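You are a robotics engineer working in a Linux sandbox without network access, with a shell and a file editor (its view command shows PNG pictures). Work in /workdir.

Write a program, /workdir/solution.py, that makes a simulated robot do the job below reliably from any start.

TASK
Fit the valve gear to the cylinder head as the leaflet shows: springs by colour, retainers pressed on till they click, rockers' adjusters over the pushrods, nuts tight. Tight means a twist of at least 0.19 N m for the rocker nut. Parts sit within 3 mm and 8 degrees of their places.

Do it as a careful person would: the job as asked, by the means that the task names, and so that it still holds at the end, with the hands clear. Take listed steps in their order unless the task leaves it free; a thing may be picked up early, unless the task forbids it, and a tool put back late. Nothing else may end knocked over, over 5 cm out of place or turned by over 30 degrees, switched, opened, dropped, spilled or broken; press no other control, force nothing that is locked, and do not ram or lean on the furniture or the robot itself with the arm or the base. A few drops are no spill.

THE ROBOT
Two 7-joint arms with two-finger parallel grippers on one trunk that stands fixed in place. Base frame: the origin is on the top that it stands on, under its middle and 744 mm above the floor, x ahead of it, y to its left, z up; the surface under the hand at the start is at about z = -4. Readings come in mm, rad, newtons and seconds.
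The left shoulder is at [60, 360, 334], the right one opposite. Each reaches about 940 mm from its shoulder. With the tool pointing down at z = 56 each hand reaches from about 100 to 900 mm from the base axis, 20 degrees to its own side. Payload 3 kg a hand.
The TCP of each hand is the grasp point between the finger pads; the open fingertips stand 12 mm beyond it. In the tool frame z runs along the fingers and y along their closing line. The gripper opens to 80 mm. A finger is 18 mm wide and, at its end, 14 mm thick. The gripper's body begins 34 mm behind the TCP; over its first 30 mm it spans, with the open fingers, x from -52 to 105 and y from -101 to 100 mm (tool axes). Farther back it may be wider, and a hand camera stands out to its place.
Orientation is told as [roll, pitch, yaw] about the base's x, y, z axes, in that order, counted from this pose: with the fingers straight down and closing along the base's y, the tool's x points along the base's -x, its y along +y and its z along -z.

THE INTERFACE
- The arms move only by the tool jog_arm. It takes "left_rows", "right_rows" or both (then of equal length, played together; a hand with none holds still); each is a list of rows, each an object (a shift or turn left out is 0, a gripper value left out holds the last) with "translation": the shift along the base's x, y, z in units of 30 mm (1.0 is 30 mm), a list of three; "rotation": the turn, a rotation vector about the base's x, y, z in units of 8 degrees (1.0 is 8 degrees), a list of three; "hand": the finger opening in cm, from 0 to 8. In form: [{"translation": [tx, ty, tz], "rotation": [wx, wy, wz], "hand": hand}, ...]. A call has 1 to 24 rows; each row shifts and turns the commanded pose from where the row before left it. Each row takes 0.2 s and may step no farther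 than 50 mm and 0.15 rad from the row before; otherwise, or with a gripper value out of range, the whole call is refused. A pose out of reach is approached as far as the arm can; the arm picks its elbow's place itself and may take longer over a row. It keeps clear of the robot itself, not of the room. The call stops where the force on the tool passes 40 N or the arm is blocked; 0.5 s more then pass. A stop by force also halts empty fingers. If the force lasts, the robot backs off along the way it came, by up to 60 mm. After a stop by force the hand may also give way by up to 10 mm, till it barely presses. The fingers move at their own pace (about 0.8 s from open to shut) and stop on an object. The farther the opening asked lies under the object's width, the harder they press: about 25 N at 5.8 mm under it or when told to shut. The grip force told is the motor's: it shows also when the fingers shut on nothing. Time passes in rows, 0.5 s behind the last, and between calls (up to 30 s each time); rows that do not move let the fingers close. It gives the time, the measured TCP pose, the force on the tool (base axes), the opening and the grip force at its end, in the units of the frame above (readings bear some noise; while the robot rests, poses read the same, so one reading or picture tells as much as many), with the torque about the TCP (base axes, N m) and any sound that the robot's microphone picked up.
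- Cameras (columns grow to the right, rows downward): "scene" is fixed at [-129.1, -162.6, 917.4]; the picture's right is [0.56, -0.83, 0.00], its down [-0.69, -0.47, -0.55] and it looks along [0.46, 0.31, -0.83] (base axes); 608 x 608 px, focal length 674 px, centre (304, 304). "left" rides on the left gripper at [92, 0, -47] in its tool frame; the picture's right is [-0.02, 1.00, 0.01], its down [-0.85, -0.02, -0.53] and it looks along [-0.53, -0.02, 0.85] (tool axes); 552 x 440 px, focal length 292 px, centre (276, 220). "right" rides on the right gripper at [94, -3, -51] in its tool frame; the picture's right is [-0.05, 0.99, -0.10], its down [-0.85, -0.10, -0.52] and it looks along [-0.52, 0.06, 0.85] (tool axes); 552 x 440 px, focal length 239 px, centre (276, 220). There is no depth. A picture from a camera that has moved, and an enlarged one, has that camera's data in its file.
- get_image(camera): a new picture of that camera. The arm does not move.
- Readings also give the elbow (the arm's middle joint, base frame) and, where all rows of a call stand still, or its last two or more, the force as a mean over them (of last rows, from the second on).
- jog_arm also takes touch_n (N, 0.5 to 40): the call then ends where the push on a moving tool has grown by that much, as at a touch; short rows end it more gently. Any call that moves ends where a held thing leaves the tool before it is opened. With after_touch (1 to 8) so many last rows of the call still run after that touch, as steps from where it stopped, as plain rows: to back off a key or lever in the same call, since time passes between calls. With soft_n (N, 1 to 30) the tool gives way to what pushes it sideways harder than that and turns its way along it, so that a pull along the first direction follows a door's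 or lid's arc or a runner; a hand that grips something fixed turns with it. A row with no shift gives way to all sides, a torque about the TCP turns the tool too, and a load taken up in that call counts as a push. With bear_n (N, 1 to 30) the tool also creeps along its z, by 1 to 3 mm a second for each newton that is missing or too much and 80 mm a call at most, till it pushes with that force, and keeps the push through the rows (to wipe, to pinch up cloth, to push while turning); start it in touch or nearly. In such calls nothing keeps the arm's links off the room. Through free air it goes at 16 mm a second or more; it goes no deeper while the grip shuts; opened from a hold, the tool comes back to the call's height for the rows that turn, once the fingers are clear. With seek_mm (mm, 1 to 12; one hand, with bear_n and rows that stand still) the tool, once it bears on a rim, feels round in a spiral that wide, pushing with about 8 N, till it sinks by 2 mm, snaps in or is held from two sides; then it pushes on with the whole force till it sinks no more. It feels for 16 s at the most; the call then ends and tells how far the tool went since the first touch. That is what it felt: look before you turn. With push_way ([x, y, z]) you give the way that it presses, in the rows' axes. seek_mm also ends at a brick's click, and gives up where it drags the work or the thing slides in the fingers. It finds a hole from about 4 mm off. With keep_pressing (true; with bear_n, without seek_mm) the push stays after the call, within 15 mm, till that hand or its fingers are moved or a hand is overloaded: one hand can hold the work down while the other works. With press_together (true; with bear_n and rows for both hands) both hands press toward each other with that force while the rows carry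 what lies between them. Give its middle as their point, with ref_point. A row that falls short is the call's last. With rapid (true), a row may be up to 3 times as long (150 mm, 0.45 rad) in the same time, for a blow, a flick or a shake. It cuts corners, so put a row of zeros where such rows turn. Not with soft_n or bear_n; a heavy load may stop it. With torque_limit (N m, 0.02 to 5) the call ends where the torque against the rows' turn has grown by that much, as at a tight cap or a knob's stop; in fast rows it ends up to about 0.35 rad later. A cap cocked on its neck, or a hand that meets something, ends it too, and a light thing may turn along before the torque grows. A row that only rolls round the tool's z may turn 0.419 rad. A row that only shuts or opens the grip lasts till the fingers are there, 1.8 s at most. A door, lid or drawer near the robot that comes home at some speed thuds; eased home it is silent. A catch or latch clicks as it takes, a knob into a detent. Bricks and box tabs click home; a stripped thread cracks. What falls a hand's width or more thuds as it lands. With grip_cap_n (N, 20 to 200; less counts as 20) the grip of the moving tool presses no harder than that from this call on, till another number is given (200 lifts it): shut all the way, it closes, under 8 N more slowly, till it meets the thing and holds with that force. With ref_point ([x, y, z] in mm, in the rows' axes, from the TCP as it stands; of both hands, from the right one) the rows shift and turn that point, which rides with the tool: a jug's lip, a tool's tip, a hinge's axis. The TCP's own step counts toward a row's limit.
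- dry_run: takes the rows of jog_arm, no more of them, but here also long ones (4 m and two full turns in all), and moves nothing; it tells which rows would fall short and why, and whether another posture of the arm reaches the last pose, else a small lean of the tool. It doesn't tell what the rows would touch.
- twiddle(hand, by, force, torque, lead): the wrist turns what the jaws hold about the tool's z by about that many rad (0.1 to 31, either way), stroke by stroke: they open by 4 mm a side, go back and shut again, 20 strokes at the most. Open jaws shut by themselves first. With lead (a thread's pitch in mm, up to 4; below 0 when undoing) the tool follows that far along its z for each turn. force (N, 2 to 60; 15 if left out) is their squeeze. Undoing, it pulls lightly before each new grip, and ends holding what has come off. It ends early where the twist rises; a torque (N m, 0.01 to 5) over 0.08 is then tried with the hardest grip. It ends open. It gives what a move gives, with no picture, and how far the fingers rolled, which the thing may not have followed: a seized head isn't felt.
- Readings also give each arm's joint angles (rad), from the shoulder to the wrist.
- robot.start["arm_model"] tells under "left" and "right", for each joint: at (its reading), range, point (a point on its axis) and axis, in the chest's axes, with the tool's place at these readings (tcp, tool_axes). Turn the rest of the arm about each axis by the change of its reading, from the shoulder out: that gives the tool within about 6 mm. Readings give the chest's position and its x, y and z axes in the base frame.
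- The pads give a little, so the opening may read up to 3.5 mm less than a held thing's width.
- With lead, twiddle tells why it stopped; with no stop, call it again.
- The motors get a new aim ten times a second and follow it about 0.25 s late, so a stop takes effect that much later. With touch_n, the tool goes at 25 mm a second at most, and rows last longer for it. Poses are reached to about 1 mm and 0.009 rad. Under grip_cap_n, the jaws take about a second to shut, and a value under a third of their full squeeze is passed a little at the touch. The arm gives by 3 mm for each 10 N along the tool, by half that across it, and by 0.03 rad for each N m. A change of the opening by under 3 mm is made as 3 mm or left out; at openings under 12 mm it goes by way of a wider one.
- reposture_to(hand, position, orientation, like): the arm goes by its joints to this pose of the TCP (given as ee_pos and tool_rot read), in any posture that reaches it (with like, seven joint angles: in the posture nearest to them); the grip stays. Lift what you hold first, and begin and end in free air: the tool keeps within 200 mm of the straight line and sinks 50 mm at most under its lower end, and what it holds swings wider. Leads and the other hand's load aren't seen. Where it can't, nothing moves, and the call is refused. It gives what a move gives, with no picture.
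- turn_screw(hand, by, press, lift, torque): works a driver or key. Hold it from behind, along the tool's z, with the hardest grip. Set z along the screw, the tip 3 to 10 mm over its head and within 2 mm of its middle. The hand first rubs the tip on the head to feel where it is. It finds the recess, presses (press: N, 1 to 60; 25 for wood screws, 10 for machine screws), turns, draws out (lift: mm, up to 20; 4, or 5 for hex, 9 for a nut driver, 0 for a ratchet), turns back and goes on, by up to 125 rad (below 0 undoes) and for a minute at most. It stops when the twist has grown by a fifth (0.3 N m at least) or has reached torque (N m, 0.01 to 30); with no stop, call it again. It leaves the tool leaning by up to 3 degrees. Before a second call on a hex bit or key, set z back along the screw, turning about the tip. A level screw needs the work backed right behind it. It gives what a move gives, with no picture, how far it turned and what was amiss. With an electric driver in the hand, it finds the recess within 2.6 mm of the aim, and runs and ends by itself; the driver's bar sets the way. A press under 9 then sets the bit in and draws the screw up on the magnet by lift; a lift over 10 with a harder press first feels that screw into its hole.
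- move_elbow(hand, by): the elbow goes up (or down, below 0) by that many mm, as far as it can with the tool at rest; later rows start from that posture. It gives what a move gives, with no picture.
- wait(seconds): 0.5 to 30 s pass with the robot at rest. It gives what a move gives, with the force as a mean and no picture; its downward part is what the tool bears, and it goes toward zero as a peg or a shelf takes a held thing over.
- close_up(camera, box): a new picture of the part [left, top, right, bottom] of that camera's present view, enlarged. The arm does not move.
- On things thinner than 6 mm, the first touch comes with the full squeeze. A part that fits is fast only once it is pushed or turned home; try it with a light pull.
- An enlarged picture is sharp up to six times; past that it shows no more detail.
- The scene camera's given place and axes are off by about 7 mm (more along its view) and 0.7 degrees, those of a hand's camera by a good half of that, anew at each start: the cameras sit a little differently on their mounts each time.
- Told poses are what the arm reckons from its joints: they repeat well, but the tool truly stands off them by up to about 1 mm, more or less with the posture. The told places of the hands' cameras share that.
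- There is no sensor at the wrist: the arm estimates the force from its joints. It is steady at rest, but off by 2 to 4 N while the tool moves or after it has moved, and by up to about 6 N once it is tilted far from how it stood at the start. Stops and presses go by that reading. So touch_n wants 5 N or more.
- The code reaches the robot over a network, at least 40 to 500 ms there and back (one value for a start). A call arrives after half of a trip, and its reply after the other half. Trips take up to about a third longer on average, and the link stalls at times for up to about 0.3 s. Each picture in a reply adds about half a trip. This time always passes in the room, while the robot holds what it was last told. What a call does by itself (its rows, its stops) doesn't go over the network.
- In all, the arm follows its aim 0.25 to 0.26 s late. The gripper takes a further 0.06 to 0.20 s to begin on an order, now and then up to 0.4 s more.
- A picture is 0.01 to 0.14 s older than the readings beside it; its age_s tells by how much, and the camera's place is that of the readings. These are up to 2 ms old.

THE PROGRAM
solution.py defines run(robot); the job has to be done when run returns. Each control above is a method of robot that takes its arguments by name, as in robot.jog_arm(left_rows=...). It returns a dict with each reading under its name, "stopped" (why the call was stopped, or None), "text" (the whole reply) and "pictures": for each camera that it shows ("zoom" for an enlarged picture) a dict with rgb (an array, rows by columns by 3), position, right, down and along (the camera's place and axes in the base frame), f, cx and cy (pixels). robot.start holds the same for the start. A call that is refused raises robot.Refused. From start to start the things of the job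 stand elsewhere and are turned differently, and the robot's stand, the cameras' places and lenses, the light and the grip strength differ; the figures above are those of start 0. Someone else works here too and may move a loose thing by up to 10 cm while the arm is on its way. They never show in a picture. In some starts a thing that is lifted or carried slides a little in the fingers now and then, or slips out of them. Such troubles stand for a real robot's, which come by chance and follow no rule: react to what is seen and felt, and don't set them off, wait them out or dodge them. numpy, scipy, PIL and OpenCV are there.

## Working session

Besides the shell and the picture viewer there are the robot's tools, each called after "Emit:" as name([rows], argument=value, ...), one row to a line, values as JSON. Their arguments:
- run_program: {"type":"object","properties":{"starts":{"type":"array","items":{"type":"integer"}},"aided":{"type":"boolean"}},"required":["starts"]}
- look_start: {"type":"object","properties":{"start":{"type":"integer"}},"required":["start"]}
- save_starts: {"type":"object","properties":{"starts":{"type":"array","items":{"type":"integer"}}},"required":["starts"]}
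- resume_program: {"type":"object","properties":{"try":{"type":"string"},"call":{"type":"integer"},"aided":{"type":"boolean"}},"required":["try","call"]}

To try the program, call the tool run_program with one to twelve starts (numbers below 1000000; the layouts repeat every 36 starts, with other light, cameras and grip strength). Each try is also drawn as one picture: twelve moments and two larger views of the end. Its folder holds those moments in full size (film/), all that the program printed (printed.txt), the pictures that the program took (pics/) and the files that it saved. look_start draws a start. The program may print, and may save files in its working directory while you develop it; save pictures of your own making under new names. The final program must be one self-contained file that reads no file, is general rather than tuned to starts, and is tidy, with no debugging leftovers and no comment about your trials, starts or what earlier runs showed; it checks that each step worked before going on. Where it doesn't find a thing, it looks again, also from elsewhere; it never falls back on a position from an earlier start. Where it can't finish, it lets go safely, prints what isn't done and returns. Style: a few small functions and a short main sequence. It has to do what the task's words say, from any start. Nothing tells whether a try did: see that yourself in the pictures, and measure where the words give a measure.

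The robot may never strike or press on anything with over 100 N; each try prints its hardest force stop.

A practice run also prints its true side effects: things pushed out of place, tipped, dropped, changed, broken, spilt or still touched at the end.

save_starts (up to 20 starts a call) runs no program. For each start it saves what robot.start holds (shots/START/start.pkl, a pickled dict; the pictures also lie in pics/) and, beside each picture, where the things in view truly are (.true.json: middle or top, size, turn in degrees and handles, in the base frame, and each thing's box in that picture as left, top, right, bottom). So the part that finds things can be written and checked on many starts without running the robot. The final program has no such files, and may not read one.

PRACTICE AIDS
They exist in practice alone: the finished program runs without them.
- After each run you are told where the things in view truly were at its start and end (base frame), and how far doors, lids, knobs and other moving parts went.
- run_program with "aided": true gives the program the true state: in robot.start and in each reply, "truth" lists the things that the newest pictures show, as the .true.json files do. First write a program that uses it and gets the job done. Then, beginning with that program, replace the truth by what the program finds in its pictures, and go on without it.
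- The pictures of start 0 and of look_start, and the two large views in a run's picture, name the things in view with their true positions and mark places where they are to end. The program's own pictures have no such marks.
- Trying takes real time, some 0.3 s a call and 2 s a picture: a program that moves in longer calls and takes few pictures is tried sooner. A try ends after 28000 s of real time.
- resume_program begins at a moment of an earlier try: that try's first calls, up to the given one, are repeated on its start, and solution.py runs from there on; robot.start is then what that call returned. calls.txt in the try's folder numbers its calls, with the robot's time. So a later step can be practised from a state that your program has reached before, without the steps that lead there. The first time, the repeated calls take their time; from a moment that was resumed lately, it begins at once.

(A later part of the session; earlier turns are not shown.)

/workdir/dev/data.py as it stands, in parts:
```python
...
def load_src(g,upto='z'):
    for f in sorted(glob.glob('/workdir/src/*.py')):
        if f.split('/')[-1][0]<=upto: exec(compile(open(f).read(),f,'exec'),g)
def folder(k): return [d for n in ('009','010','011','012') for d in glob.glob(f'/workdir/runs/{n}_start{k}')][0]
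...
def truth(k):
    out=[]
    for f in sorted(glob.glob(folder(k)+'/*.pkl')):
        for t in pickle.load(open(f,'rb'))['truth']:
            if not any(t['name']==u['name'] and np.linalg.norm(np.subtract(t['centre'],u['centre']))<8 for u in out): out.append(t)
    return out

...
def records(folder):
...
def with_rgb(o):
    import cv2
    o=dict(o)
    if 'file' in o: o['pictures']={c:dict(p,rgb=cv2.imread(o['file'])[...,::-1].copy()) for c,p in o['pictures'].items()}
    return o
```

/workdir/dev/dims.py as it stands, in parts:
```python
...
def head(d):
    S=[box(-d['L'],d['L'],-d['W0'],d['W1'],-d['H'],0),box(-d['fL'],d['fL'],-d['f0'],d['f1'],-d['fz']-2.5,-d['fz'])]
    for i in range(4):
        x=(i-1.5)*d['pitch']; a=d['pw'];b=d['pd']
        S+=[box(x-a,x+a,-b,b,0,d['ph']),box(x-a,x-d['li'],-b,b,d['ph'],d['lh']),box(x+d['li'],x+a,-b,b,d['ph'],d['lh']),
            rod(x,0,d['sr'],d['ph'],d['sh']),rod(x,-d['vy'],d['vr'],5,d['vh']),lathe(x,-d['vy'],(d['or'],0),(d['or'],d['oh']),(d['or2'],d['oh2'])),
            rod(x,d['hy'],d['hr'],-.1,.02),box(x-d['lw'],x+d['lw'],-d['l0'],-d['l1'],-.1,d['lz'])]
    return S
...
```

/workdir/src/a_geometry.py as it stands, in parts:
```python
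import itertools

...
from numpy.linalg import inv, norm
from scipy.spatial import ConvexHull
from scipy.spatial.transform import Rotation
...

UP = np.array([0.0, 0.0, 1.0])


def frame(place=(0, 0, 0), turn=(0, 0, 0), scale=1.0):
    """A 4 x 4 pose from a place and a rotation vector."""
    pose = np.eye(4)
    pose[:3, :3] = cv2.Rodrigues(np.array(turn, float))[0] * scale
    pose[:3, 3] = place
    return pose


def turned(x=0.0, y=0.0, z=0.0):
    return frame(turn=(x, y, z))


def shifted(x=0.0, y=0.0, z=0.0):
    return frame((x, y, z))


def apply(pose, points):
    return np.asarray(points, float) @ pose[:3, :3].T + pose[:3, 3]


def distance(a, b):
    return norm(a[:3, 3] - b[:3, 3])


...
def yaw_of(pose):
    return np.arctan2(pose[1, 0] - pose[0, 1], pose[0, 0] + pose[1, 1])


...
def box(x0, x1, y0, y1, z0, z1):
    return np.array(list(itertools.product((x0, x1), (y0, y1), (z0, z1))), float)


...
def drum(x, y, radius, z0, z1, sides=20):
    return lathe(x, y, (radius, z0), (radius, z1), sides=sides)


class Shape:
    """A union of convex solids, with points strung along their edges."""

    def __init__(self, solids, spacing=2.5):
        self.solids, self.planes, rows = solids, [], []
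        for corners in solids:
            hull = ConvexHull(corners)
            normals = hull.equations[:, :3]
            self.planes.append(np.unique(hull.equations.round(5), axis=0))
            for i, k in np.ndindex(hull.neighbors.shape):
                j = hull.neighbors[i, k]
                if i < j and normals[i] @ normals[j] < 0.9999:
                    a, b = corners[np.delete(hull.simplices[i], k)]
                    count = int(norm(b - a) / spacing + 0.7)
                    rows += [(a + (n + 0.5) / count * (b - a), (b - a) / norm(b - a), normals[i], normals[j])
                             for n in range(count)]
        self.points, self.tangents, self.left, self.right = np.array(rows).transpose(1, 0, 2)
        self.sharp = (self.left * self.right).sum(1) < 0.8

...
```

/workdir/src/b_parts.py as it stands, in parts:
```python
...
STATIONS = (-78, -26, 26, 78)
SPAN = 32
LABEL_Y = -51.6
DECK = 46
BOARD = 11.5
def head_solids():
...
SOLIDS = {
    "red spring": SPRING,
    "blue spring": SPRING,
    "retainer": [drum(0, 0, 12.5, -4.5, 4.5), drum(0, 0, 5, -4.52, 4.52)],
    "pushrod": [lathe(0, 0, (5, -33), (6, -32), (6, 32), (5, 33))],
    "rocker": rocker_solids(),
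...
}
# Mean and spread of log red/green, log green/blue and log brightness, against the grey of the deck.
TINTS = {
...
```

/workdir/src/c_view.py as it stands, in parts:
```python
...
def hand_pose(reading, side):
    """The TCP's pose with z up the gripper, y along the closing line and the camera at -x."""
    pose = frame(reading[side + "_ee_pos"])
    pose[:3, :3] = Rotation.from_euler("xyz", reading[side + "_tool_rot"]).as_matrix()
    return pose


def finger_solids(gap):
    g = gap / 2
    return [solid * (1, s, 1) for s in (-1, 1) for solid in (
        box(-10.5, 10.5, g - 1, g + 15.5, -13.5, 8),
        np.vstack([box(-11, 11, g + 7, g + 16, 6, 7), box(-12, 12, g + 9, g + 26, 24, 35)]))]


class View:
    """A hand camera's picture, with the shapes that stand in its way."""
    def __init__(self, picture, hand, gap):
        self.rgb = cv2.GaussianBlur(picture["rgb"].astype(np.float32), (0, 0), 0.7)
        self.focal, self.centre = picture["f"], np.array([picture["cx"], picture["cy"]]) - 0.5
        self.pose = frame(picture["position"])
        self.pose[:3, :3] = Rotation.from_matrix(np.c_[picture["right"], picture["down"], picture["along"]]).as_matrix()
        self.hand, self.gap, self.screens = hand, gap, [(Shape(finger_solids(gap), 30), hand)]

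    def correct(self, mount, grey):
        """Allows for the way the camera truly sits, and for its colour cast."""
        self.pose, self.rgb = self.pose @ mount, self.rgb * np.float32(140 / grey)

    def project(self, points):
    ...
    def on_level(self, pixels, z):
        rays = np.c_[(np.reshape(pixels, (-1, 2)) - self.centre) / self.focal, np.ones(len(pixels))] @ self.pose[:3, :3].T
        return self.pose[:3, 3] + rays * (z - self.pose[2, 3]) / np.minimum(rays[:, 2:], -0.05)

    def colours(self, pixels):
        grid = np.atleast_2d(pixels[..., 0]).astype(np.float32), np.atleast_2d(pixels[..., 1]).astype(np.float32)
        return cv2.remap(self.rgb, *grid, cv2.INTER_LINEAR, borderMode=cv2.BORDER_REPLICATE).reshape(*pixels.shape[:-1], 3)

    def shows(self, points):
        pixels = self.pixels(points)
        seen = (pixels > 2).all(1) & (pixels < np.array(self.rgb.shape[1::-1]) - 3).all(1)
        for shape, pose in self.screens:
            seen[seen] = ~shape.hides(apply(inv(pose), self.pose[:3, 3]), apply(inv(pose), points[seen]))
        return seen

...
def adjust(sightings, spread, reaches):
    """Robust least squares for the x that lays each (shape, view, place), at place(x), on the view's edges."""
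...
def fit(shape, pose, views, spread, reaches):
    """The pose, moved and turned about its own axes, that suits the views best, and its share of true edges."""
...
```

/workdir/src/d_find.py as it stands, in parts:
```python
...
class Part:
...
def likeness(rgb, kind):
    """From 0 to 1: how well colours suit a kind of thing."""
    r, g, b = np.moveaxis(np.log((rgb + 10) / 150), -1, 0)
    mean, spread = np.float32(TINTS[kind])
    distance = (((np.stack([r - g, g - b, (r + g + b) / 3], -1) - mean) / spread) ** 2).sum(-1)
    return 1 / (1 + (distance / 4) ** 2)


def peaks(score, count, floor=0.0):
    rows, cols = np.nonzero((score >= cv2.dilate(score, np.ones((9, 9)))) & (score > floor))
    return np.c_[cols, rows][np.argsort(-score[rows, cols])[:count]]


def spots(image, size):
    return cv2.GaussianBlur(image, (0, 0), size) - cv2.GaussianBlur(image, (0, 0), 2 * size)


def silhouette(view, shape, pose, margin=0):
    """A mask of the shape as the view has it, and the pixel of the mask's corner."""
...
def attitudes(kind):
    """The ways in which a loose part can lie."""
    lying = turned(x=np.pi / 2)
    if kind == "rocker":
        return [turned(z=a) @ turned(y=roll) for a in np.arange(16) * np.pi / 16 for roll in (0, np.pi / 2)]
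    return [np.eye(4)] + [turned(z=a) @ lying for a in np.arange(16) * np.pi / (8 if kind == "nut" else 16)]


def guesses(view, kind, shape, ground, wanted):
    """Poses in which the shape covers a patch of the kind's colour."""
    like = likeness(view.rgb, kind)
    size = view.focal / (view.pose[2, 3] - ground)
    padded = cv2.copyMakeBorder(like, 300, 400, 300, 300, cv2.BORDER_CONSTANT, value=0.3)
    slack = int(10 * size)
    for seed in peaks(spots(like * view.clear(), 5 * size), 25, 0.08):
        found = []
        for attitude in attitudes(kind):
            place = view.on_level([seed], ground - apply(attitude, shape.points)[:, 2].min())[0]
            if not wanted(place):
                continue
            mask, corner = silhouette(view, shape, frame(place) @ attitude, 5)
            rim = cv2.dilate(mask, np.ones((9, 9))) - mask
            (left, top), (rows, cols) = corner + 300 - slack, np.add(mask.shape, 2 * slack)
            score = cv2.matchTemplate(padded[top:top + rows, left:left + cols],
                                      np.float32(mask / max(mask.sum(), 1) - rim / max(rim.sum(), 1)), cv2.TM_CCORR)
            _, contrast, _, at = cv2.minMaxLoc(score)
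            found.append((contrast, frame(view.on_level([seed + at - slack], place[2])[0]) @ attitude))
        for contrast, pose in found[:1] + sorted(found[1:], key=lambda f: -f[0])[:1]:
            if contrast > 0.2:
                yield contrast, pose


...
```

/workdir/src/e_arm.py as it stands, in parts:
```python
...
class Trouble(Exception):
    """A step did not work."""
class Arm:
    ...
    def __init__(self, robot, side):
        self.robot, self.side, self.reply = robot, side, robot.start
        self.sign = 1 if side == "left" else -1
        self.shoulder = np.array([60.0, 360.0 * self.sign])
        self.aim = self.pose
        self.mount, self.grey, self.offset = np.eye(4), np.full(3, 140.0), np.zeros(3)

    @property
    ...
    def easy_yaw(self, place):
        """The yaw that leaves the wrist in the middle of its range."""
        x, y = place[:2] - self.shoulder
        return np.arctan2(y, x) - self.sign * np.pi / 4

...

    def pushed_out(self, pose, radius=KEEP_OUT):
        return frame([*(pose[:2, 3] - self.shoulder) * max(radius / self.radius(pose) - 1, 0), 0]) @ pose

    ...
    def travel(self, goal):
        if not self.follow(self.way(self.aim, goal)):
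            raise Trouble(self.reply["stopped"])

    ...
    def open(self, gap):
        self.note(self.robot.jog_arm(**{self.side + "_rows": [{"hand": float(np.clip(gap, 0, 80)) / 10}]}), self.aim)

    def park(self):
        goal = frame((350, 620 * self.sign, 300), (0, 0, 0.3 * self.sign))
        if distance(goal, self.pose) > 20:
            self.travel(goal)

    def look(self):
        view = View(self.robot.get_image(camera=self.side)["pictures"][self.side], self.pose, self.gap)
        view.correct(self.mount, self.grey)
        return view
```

View /workdir/view/t.png

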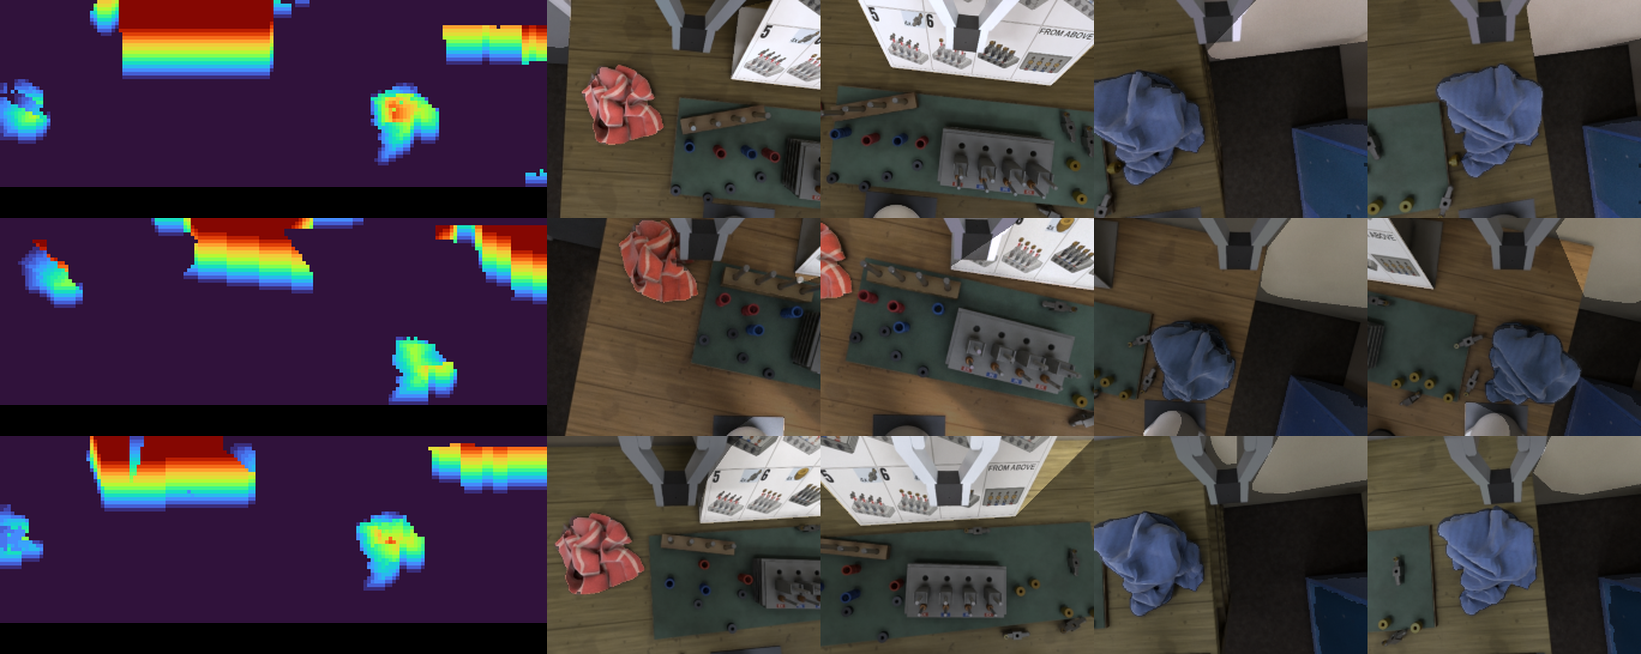

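```bash
cd /workdir && python3 - <<'EOF'
s=open('src/b_parts.py').read()
s=s.replace('''# Mean and spread''','''# Per step: the seat's y and z on the head, and how far above it the part comes free.
STEPS = {"spring": (-SPAN, 17, 46), "retainer": (-SPAN, 38.5, 12), "pushrod": (SPAN, 11, 22),
         "rocker": (0, 49, 30), "nut": (0, 67, 12)}
# How far above an upright part's middle the fingertips hold it.
HOLD = {"red spring": 4, "blue spring": 4, "retainer": -2.5, "pushrod": 18, "rocker": -3, "nut": -0.5}
# Mean and spread''')
open('src/b_parts.py','w').write(s)

s=open('src/d_find.py').read()
a=s.index('def guesses(')
s=s[:a]+'''def covering_poses(view, like, shape, poses):
    """Each pose shifted to where the shape best covers a patch of colour, and the contrast there."""
    padded = cv2.copyMakeBorder(like, 300, 500, 300, 400, cv2.BORDER_CONSTANT, value=0.3)
    for pose in poses:
        slack = int(10 * view.focal / distance(view.pose, pose))
        mask, corner = silhouette(view, shape, pose, 5)
        rim = cv2.dilate(mask, np.ones((9, 9))) - mask
        (left, top), (rows, cols) = corner + 300 - slack, np.add(mask.shape, 2 * slack)
        score = cv2.matchTemplate(padded[top:top + rows, left:left + cols],
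                                  np.float32(mask / max(mask.sum(), 1) - rim / max(rim.sum(), 1)), cv2.TM_CCORR)
        _, contrast, _, at = cv2.minMaxLoc(score)
        place = view.on_level([view.pixels(pose[:3, 3]) + at - slack], pose[2, 3])[0]
        yield contrast, frame(place - pose[:3, 3]) @ pose


def part_guesses(view, kind, shape, ground):
    """Rough poses of parts of one kind, each with its contrast."""
    like = likeness(view.rgb, kind)
    size = view.focal / (view.pose[2, 3] - ground)
    patches = spots(like * view.clear(), 5 * size)
    resting = [(attitude, ground - apply(attitude, shape.corners)[:, 2].min()) for attitude in attitudes(kind)]
    for seed in peaks(patches, 25, 0.08):
        if in_work_area(view.on_level([seed], ground + 20)[0]):
            poses = [frame(view.on_level([seed], z)[0]) @ attitude for attitude, z in resting]
            first, *others = covering_poses(view, like, shape, poses)
            yield from (found for found in (first, max(others, key=lambda f: f[0])) if found[0] > 0.33)
            if kind == "pushrod":
                half = shape.corners[:, 2].max()
                yield 2 * patches[seed[1], seed[0]], frame(view.on_level([seed], ground + 7 + 2 * half)[0] - half * UP)


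def in_work_area(place):
    return 30 < place[0] < 700 and abs(place[1]) < 740


def colour_share(kind, points, views):
    """How much of what the views show at these points has the kind's colour."""
    shares = [likeness(view.colours(view.pixels(points)), kind)[view.shows(points)] for view in views]
    return np.concatenate(shares + [[0.0]]).mean()


def fit_part(kind, shape, pose, views, sway=0.12):
    """The part near a pose, with a merit from its edges and its colour."""
    views = [view for view in views if view.shows(pose[None, :3, 3])[0]]
    views = sorted(views, key=lambda view: distance(view.pose, pose))[:4]
    if not views:
        return Part(kind, pose)
    reaches = np.geomspace(max(4, 5 * views[0].focal / distance(views[0].pose, pose)), 1.7, 6)
    pose, support = fit(shape, pose, views, [3, 3, 3, sway, sway, 0.1 * (kind == "rocker")], reaches)
    merit = support * min(1, 0.3 + 2 * colour_share(kind, apply(pose, 0.75 * shape.points[::4]), views))
    if kind == "rocker":
        locknut = shape.solids[4] * (0.7, 1, 1)
        merit += 0.3 * np.subtract(*[colour_share("nut", apply(pose, locknut * (1, end, 1)), views) for end in (1, -1)])
    return Part(kind, pose, merit)


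def lookalikes(kind):
    """Rounds of turns after which a part looks much the same."""
    if kind == "rocker":
        rolls = [turned(z=end) @ turned(y=roll) for end in (0, np.pi) for roll in np.arange(8) * np.pi / 4]
        return [rolls, [turned(x=pitch) for pitch in (-0.25, 0, 0.25)], rolls[::2]]
    leans = [turned(0.7 * np.cos(a), 0.7 * np.sin(a)) for a in np.arange(6) * np.pi / 3]
    return [leans * (kind != "pushrod"), [np.eye(4), turned(x=np.pi)]]


def settle(part, shape, views):
    """The best of the poses that the part might be mistaken for."""
    for turns in lookalikes(part.kind):
        rivals = [fit_part(part.kind, shape, part.pose @ turn, views) for turn in turns]
        part = max([part] + rivals, key=lambda rival: rival.merit)
    if part.kind != "rocker" and part.lean < 0.17:
        part = fit_part(part.kind, shape, frame(part.place), views, sway=0)
    return part


def head_guesses(view):
    """Poses of the head from rows of four evenly spaced bores or labels."""
    level = 52
    r, g, b = np.log(view.rgb + 25).transpose(2, 0, 1)
    size = 4 * view.focal / (view.pose[2, 3] - level)
    for score, y in ((-spots(r + g + b, size), SPAN), (spots(r + b - 2 * g, size) + abs(spots(r - b, size)), LABEL_Y)):
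        points = view.on_level(peaks(score, 40), level)
        for a, b in itertools.permutations(points, 2):
            scale = norm(b - a) / np.ptp(STATIONS)
            if 0.85 < scale < 1.15 and all(norm(points - a - t * (b - a), axis=1).min() < 4 for t in (1 / 3, 2 / 3)):
                yield frame((a + b) / 2, np.arctan2(*(b - a)[1::-1]) * UP, scale) @ shifted(y=-y)


def calibrate(shape, poses, views, spread, reaches):
    """Fits a camera's mount along with a shape's place, yaw and size. Gives support, mount and the first pose."""
    def placed(pose, x):
        return pose @ frame(x[6:9], x[9] * UP, 1 + x[10])

    def sighting(pose, view):
        return shape, view, lambda x: view.pose @ inv(view.pose @ frame(x[:3], x[3:6])) @ placed(pose, x)

    best, support = adjust([sighting(pose, view) for pose, view in zip(poses, views)], spread, reaches)
    return support, frame(best[:3], best[3:6]), placed(poses[0], best)


def large_patches(view, kind):
    patch = cv2.morphologyEx(np.uint8(likeness(view.rgb, kind) > 0.4) * view.clear(), cv2.MORPH_CLOSE, np.ones((7, 7)))
    mask = np.zeros_like(patch)
    for line in cv2.findContours(patch, cv2.RETR_EXTERNAL, cv2.CHAIN_APPROX_SIMPLE)[0]:
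        if cv2.contourArea(line) > 1500:
            cv2.fillPoly(mask, [cv2.convexHull(line) if kind == "paper" else line], 1)
    return mask


def bulk(views, kind, table, height):
    """Points on the outside of what the views' large patches of one colour may be, sloping away from the robot."""
    axes = np.arange(150, 720, 10), np.arange(-780, 780, 10), table + np.arange(10, height, 10)
    grid = np.stack(np.meshgrid(*axes, indexing="ij"), -1)
    votes = np.zeros((2, *grid.shape[:3]))
    for view in views:
        pixels = np.float32(view.pixels(grid)).reshape(len(grid), -1, 2)
        mask, clear = large_patches(view, kind), cv2.erode(view.clear(), np.ones((21, 21)), borderValue=0)
        votes += [cv2.remap(m * clear, pixels, None, cv2.INTER_NEAREST).reshape(grid.shape[:3]) for m in (mask, 1 - mask)]
    full = np.logical_and.accumulate(votes[1] <= 0.3 * votes[0], axis=2)
    foot = cv2.morphologyEx(np.uint8(full[..., 0] & (votes[0, ..., 0] > 0)), cv2.MORPH_OPEN, np.ones((3, 3)))
    full &= grid[..., 2] - table < 19 * (np.cumsum(foot, 0) * foot)[..., None]
    return grid[full & ~ndimage.binary_erosion(full)]


'''
open('src/d_find.py','w').write(s)
s=open('src/a_geometry.py').read()
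s=s.replace("        self.solids, self.planes, rows = solids, [], []\n","        self.solids, self.corners, self.planes, rows = solids, np.vstack(solids), [], []\n")
s=s.replace("from scipy.spatial import ConvexHull","from scipy import ndimage\nfrom scipy.spatial import ConvexHull, cKDTree")
s=s.replace("    def __init__(self, solids, spacing=2.5):","    def __init__(self, solids, spacing, floor=-np.inf):").replace("= np.array(rows).transpose(1, 0, 2)","= np.array(\n            [row for row in rows if row[0][2] > floor]).transpose(1, 0, 2)")
open('src/a_geometry.py','w').write(s)
s=open('src/c_view.py').read()
s=s.replace("        self.hand, self.gap, self.screens = hand, gap, [(Shape(finger_solids(gap), 30), hand)]","        self.hand, self.screens = hand, [(Shape(finger_solids(gap), 30), hand)]")
s=s.replace('''    def correct(self, mount, grey):
        """Allows for the way the camera truly sits, and for its colour cast."""
        self.pose, self.rgb = self.pose @ mount, self.rgb * np.float32(140 / grey)
''','''    def but(self, **changes):
        view = copy.copy(self)
        vars(view).update(changes)
        return view
''')
open('src/c_view.py','w').write(s)
s=open('src/a_geometry.py').read()
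s=s.replace("import itertools","import copy\nimport itertools")
open('src/a_geometry.py','w').write(s)
s=open('src/e_arm.py').read()
a=s.index("    def look(")
s=s[:a]+'''    def picture(self):
        return View(self.robot.get_image(camera=self.side)["pictures"][self.side], self.pose, self.gap)


'''
s=s.replace("        self.mount, self.grey, self.offset = np.eye(4), np.full(3, 140.0), np.zeros(3)\n","        self.mount, self.gain, self.held = np.eye(4), np.float32(1), None\n")
s=s.replace('''    def pushed_out(''','''    def may_reach(self, pose):
        """A rough test of reach. A hand that leans away from the shoulder gets nearer to it."""
        radius = self.radius(pose @ shifted(z=180))
        return 210 + 0.45 * min(pose[2, 3], 150) < radius < 780 and abs(self.wrist(pose)) < 2.75

    def pushed_out(''')
open('src/e_arm.py','w').write(s)
EOF
cat > src/f_bench.py <<'EOF'
# ---------------------------------------------------------------- the bench

class Seat:
    """A part's place on the head."""

    def __init__(self, kind, step, station):
        y, z, self.entry = STEPS[step]
        self.kind, self.step, self.station, self.place = kind, step, station, np.array([STATIONS[station], y, z])

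    def __str__(self):
        return f"{self.kind} {self.station + 1}"


class Bench:
    """What is known of the head, the loose parts and the things that stand round them."""

    def __init__(self, robot):
        self.arms = [Arm(robot, "left"), Arm(robot, "right")]
        self.active, self.scale, self.head = None, 1.0, np.eye(4)
        self.body, self.shapes = Shape(head_solids(), 4), {}
        self.fitted, self.loose, self.mistaken = [], [], []
        self.leaflet = self.cloths = self.rack = self.mat = np.zeros((0, 3))

    @property
    def board(self):
        return self.head[2, 3] - DECK * self.scale

    def use(self, arm):
        for other in self.arms:
            if other is not arm:
                other.park()
        self.active = arm

    def corrected(self, arm, view):
        return view.but(pose=view.pose @ arm.mount, rgb=view.rgb * arm.gain, screens=view.screens + [(self.body, self.head)])

    def look(self, arm):
        return self.corrected(arm, arm.picture())

    def sweep(self, arm, shift=0):
        """Pictures from straight above the arm's half of the bench."""
        self.use(arm)
        arm.open(0)
        views = []
        for n, y in enumerate((530, 380, 230, 80)):
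            for x in (335 + shift / 4, 455 - shift / 4)[::(-1) ** n]:
                arm.travel(frame((x, arm.sign * (y + shift), 260 + shift / 2), (0, 0.55, 0)))
                views.append(arm.picture())
        return views

    def circle(self, arm, place):
        """Pictures of one place from all round."""
        self.use(arm)
        arm.open(80)
        above = arm.pushed_out(frame((*place[:2], 195)), 330)
        views = []
        for wrist in (2.25, 0.75, -0.75, -2.25):
            arm.travel(above @ turned(z=arm.easy_yaw(place) + arm.sign * wrist))
            views.append(arm.picture())
        return views

    def find_head(self, views):
        """The head's likeliest pose, with its size, and the view that shows it."""
        bare = Shape(head_solids(), 4)
        found = [(*fit(bare, guess, [view], [5, 5, 0, 0, 0, 0.05], [6, 4, 3, 2]), view)
                 for view in views for guess in head_guesses(view)]
        pose, support, view = max(found, key=lambda f: f[1], default=(None, 0, None))
        log('find_head', support)  # dev
        if support < 0.5:
            raise Trouble("the cylinder head was not found")
        return pose, view

    def calibrate(self, arm, views, guess, eye):
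        """Finds how the arm's camera sits and what it takes for grey. Gives the head's pose, with its size."""
        close = self.circle(arm, guess[:3, 3])
        pads = Shape([box(-9, 9, a * s, b * s, -9.8, 5.5) for s in (-1, 1) for a, b in ((40, 49), (49, 54))], 1)
        tries = []
        for start in (shifted(z=z) for z in (-7, 0, 7)):
            moved = [view.but(pose=view.pose @ start, screens=[]) for view in close]
            rough = start @ calibrate(pads, [view.hand for view in close], moved, [3, 3, 4] + [0] * 8, np.geomspace(20, 3, 8))[1]
            moved = [view.but(pose=view.pose @ rough) for view in views + close]
            for grow in (0.96, 1, 1.04):
                poses = [eye @ frame(scale=grow) @ inv(eye) @ guess] * len(moved)
                support, mount, pose = calibrate(self.body, poses, moved, [2, 2, 3] + [0.007] * 3 + [5, 5, 8, 0.02, 0.03],
                                                 [16, 16, 12, 12, 8, 6, 4, 3, 2, 2, 2])
                tries.append((support, rough @ mount, pose))
        support, arm.mount, pose = max(tries, key=lambda t: t[0])
        log('calibrate', arm.side, np.array([t[0] for t in tries]), arm.mount[:3, 3], pose[:3, 3], norm(pose[:3, 0]))  # dev
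        if support < 0.48:
            raise Trouble("the cylinder head could not be measured")
        deck = apply(pose, [(x, y, 0.5) for x in range(-104, 105, 13) for y in range(-40, 53, 13)])
        moved = [view.but(pose=view.pose @ arm.mount, screens=view.screens + [(self.body, pose)]) for view in close]
        greys = np.vstack([view.colours(view.pixels(deck))[view.shows(deck)] for view in moved])
        arm.gain = np.float32(135 / np.median(greys, 0))
        return pose

    def measure(self, shift):
        """Finds the head, calibrates both cameras on it and takes stock of the bench."""
        views = {arm: self.sweep(arm, shift) for arm in self.arms}
        guess, view = self.find_head(sum(views.values(), []))
        poses = [self.calibrate(arm, views[arm], guess, view.pose) for arm in self.arms[::-1]]
        self.scale = np.mean([norm(pose[:3, 0]) for pose in poses])
        self.head = frame(poses[-1][:3, 3], yaw_of(poses[-1]) * UP)
        self.shapes = {kind: Shape([self.scale * solid for solid in solids], 1.5, floor=-19)
                       for kind, solids in SOLIDS.items()}
        self.record([])
        self.take_stock([self.corrected(arm, view) for arm in self.arms for view in views[arm]])

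    def survey(self, shift):
        arms = sorted(self.arms, key=lambda arm: arm is not self.active)
        self.take_stock([self.corrected(arm, view) for arm in arms for view in self.sweep(arm, shift)])

    def take_stock(self, views):
        table = self.board - BOARD
        self.leaflet = bulk(views, "paper", table, 290)
        self.cloths = np.vstack([bulk(views, kind, table, 115) for kind in ("red cloth", "blue cloth")])
        self.loose = []
        for kind in ("red spring", "blue spring", "nut", "rocker", "retainer", "pushrod"):
            self.find_parts(kind, views)
        racked = [part for part in self.loose if part.kind == "pushrod" and part.place[2] > self.board + 36 * self.scale]
        self.rack = np.vstack([drum(*part.place[:2], 26, self.board, self.board + 21 * self.scale) for part in racked]
                              or [self.rack])
        grid = np.array(list(itertools.product(range(120, 560, 6), range(-560, 560, 6), [self.board])))
        green = sum((likeness(view.colours(view.pixels(grid)), "mat") > 0.4) & view.shows(grid) for view in views)
        self.mat = grid[green > 1]
        if not self.fitted:
            self.colours = [max(("red spring", "blue spring"), key=lambda kind: colour_share(kind, label, views))
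                            for label in (self.on_head(box(x - 8.5, x + 8.5, -54, -49, 0.5, 0.6)) for x in STATIONS)]
        log('stock', self.colours, *[f'\n   {p.kind} {p.place} lean {p.lean:.2f} merit {p.merit:.2f}' for p in self.loose])  # dev

    def find_parts(self, kind, views):
        """Adds to the loose parts the likeliest ones of a kind, as many as are missing."""
        shape, found, tried = self.shapes[kind], [], []
        guesses = [guess for view in views for guess in part_guesses(view, kind, shape, self.board - 3)]
        for _, pose in sorted(guesses, key=lambda guess: -guess[0]):
            if self.is_vacant(pose, self.loose + found) and sum(distance(pose, other) < 10 for other in tried) < 4:
                tried.append(pose)
                part = max((fit_part(kind, shape, shifted(z=z) @ pose, views) for z in (-8, 3)), key=lambda p: p.merit)
                part = settle(part, shape, views) if part.merit > 0.3 else part
                if part.merit > 0.45 and self.is_vacant(part.pose, self.loose + found) and self.is_resting(part):
                    found.append(part)
        missing = (2 if "spring" in kind else 4) - sum(other.kind == kind for other in self.fitted + self.loose)
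        log('found', kind, len(guesses), len(tried), np.array(sorted([p.merit for p in found])[::-1]))  # dev
        self.loose += sorted(found, key=lambda part: -part.merit)[:missing]

    def is_vacant(self, pose, parts):
        near = [norm(self.points(part) - pose[:3, 3], axis=1).min() < 11 for part in parts + self.mistaken]
        return in_work_area(pose[:3, 3]) and not any(near) and not (norm(self.leaflet[:, :2] - pose[:2, 3], axis=1) < 8).any()

    def is_resting(self, part):
        return -BOARD - 4 < apply(part.pose, self.shapes[part.kind].corners)[:, 2].min() - self.board < 10

    def points(self, part):
        return apply(part.pose, np.vstack([self.shapes[part.kind].points[::4], self.shapes[part.kind].corners]))

    def on_head(self, points):
        return apply(self.head, self.scale * np.asarray(points))

    def seated(self, seat):
        return Part(seat.kind, self.head @ frame(self.scale * seat.place))

    def record(self, fitted):
        self.fitted = fitted
        solids = head_solids() + [solid + seat.place for seat in fitted for solid in SOLIDS[seat.kind]]
        self.body = Shape([self.scale * solid for solid in solids], 3)

    def track_head(self, view):
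        """Updates the head's pose from a close view. Tells whether it is still about there."""
        view = view.but(screens=[screen for screen in view.screens if screen[0] is not self.body])
        pose, support = fit(self.body, self.head, [view], [2, 2, 1, 0, 0, 0.01], [8, 6, 4, 3, 2, 2])
        log('head', pose[:3, 3], round(yaw_of(pose), 4), round(support, 2))  # dev
        if support > 0.42:
            self.head = pose
        return support > 0.42


EOF
cat > dev/p4.py <<'EOF'
from data import *
load_src(globals(),'f')
log=print
cal=pickle.load(open('/workdir/dev/cal.pkl','rb'))
NAMES={'red valve spring':'red spring','blue valve spring':'blue spring','spring retainer':'retainer','rocker nut':'nut','pushrod':'pushrod','rocker arm':'rocker'}
class Dummy: pass
def bench_for(folder):
    k=int(folder.split('start')[1])%36; R=records(folder); r=Dummy(); r.start=R[0][3]; b=Bench(r)
    Hf,s,_,_=cal[k]['left']; b.scale=s; b.head=frame(Hf[:3,3],yaw_of(Hf)*UP)
    b.shapes={kind: Shape([s*solid for solid in solids],1.5,floor=-19) for kind,solids in SOLIDS.items()}; b.record([])
    A={a.side:a for a in b.arms}; V=[]
    for a in b.arms: a.mount=cal[k][a.side][2]; a.gain=np.float32(140/cal[k][a.side][3])
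    for n,name,kw,o in R:
        if name=='jog_arm': last=o
        if name=='get_image' and len(V)<24:
            h=kw['camera']; V.append(b.corrected(A[h],View(with_rgb(o)['pictures'][h],hand_pose(last,h),last[h+'_finger_gap'])))
    return b,V,k
if __name__=='__main__':
    for f in sys.argv[1:]:
        b,V,k=bench_for(f); t0=time.time(); b.take_stock(V[:16]); print('t',time.time()-t0)
        for t in truth(k):
            if t['name'] in NAMES:
                m=[p for p in b.loose if p.kind==NAMES[t['name']] and norm(p.place-t['centre'])<6]
                if not m or abs(np.degrees(m[0].lean)-t['tilt'])>10: print('BAD',k,t)
EOF
export OMP_NUM_THREADS=1 OPENBLAS_NUM_THREADS=1; python3 dev/p4.py 015_start2 015_start5 015_start7
```

```text
found red spring 83 24 [0.85 0.83]
found blue spring 56 2 [0.82 0.81]
found nut 77 9 [0.68 0.66 0.52 0.45]
found rocker 64 10 [0.72 0.7  0.65 0.58 0.53]
found retainer 270 170 [0.7  0.7  0.69 0.64 0.49 0.49 0.45]
found pushrod 518 340 [0.69 0.54 0.53 0.52 0.51 0.46]
stock ['red spring', 'blue spring', 'blue spring', 'red spring'] 
   red spring [310.12 307.93  27.07] lean 0.00 merit 0.85 
   red spring [305.72 433.14  26.86] lean 0.00 merit 0.83 
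   blue spring [311.32 361.36  26.86] lean 0.00 merit 0.82 
   blue spring [312.92 507.71  26.71] lean 0.00 merit 0.81 
   nut [210.71 -93.21  19.56] lean 0.00 merit 0.68 
   nut [290.02 -69.03  19.57] lean 0.00 merit 0.66 
   nut [ 287.6  -269.57   11.98] lean 1.53 merit 0.52 
   nut [ 204.35 -161.23   22.08] lean 1.03 merit 0.45 
   rocker [382.32 -48.36  18.43] lean 0.02 merit 0.72 
   rocker [ 352.89 -102.27   19.89] lean 0.05 merit 0.70 
   rocker [ 197.97 -244.33   19.38] lean 0.04 merit 0.65 
   rocker [342.24 221.69   7.41] lean 1.42 merit 0.58 
   retainer [210.67 391.64  13.99] lean 0.00 merit 0.70 
   retainer [246.13 317.46  13.23] lean 0.00 merit 0.70 
   retainer [180.35 446.25  13.84] lean 0.00 merit 0.69 
   retainer [190.67 530.85  10.68] lean 0.60 merit 0.64 
   pushrod [343.12  66.83   4.71] lean 1.57 merit 0.69 
   pushrod [404.31 358.27  48.29] lean 0.00 merit 0.54 
   pushrod [391.12 408.37  49.55] lean 0.00 merit 0.53 
   pushrod [363.7  506.53  48.78] lean 0.00 merit 0.52
t 76.49256443977356
BAD 2 {'name': 'rocker arm', 'centre': [152.0, -37.0, 9.0], 'size': [20.0, 80.0, 24.0], 'yaw': 11.0, 'tilt': 90, 'foot_top_z': [-1.0, 19.0]}
BAD 2 {'name': 'pushrod', 'centre': [377.0, 457.0, 50.0], 'size': [12.0, 12.0, 67.0], 'yaw': 176.0, 'tilt': 0, 'foot_top_z': [17.0, 84.0]}
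BAD 2 {'name': 'spring retainer', 'centre': [193.0, 529.0, 15.0], 'size': [26.0, 26.0, 9.0], 'yaw': 88.0, 'tilt': 0, 'foot_top_z': [11.0, 20.0]}
found red spring 55 3 [0.82 0.81]
found blue spring 80 7 [0.75 0.75]
found nut 100 5 [0.76 0.73 0.49 0.49]
found rocker 96 19 [0.78 0.73 0.7  0.6  0.5 ]
found retainer 308 141 [0.65 0.62 0.61 0.6  0.56 0.51 0.5  0.49 0.46]
found pushrod 534 386 [0.63 0.58 0.57 0.57 0.56]
stock ['red spring', 'blue spring', 'blue spring', 'red spring'] 
   red spring [458.45 446.44  27.22] lean 0.00 merit 0.82 
   red spring [436.68 380.95  27.29] lean 0.00 merit 0.81 
   blue spring [433.67 281.16  27.15] lean 0.00 merit 0.75 
   blue spring [389.69 367.2   26.99] lean 0.00 merit 0.75 
   nut [ 239.8  -124.55   18.02] lean 0.00 merit 0.76 
   nut [ 222.19 -167.44   18.26] lean 0.00 merit 0.73 
   nut [ 183.23 -221.99   20.75] lean 1.17 merit 0.49 
   nut [215.04 -72.41  20.85] lean 1.19 merit 0.49 
   rocker [ 225.28 -282.25    7.09] lean 0.02 merit 0.78 
   rocker [448.87  -9.01  18.76] lean 0.09 merit 0.73 
   rocker [ 347.56 -274.49   18.36] lean 0.03 merit 0.70 
   rocker [ 162.58 -102.05   10.02] lean 1.60 merit 0.60 
   retainer [377.95 414.51  14.04] lean 0.00 merit 0.65 
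   retainer [361.14 485.39  13.52] lean 0.00 merit 0.62 
   retainer [317.7  386.18  14.2 ] lean 0.00 merit 0.61 
   retainer [278.35 318.87  12.48] lean 0.00 merit 0.60 
   pushrod [288.1    2.63  16.89] lean 1.57 merit 0.63 
   pushrod [511.46 419.84  50.11] lean 0.00 merit 0.58 
   pushrod [502.21 366.78  50.11] lean 0.00 merit 0.57 
   pushrod [492.65 313.5   50.68] lean 0.00 merit 0.57
t 72.25372862815857
BAD 5 {'name': 'pushrod', 'centre': [483.0, 261.0, 51.0], 'size': [13.0, 13.0, 71.0], 'yaw': -35.0, 'tilt': 0, 'foot_top_z': [15.0, 86.0]}
BAD 5 {'name': 'rocker nut', 'centre': [218.0, -73.0, 19.0], 'size': [27.0, 27.0, 19.0], 'yaw': -115.0, 'tilt': 0, 'foot_top_z': [9.0, 28.0]}
found red spring 62 22 [0.81 0.81]
found blue spring 45 5 [0.8  0.79]
found nut 79 6 [0.74 0.72 0.72 0.49]
found rocker 133 17 [0.74 0.7  0.7  0.55]
found retainer 209 116 [0.75 0.61 0.59 0.59 0.58 0.58 0.58 0.57 0.5  0.46]
found pushrod 501 312 [0.63 0.61 0.54 0.5  0.46]
stock ['red spring', 'blue spring', 'blue spring', 'red spring'] 
   red spring [384.57 462.85  25.75] lean 0.00 merit 0.81 
   red spring [344.33 359.    24.59] lean 0.00 merit 0.81 
   blue spring [344.45 547.6   24.87] lean 0.00 merit 0.80 
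   blue spring [324.55 463.22  25.33] lean 0.00 merit 0.79 
   nut [312.09  55.7   16.79] lean 0.00 merit 0.74 
   nut [ 240.97 -146.24   17.2 ] lean 0.00 merit 0.72 
   nut [327.45  14.85  17.2 ] lean 0.00 merit 0.72 
   nut [249.67 -65.65  19.33] lean 1.11 merit 0.49 
   rocker [ 377.13 -101.02   16.82] lean 0.02 merit 0.74 
   rocker [470.92 157.14  16.79] lean 0.14 merit 0.70 
   rocker [199.97  67.27   4.97] lean 0.02 merit 0.70 
   rocker [217.08 -84.95  10.05] lean 0.24 merit 0.55 
   retainer [149.37 523.74   0.66] lean 0.00 merit 0.75 
   retainer [285.62 478.    13.87] lean 0.17 merit 0.61 
   retainer [ 158.54 -292.24    9.45] lean 1.23 merit 0.59 
   retainer [159.17 436.66  10.14] lean 1.21 merit 0.59 
   pushrod [444.77 543.39  43.05] lean 0.00 merit 0.63 
   pushrod [437.53 495.58  45.26] lean 0.00 merit 0.61 
   pushrod [424.82 404.3   44.55] lean 0.00 merit 0.54 
   pushrod [430.93 450.42  45.36] lean 0.00 merit 0.50
t 66.72264647483826
BAD 7 {'name': 'rocker arm', 'centre': [213.0, -86.0, 12.0], 'size': [19.0, 73.0, 21.0], 'yaw': 23.0, 'tilt': 46, 'foot_top_z': [-5.0, 30.0]}
BAD 7 {'name': 'spring retainer', 'centre': [285.0, 479.0, 13.0], 'size': [23.0, 23.0, 8.0], 'yaw': -128.0, 'tilt': 0, 'foot_top_z': [9.0, 18.0]}
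```

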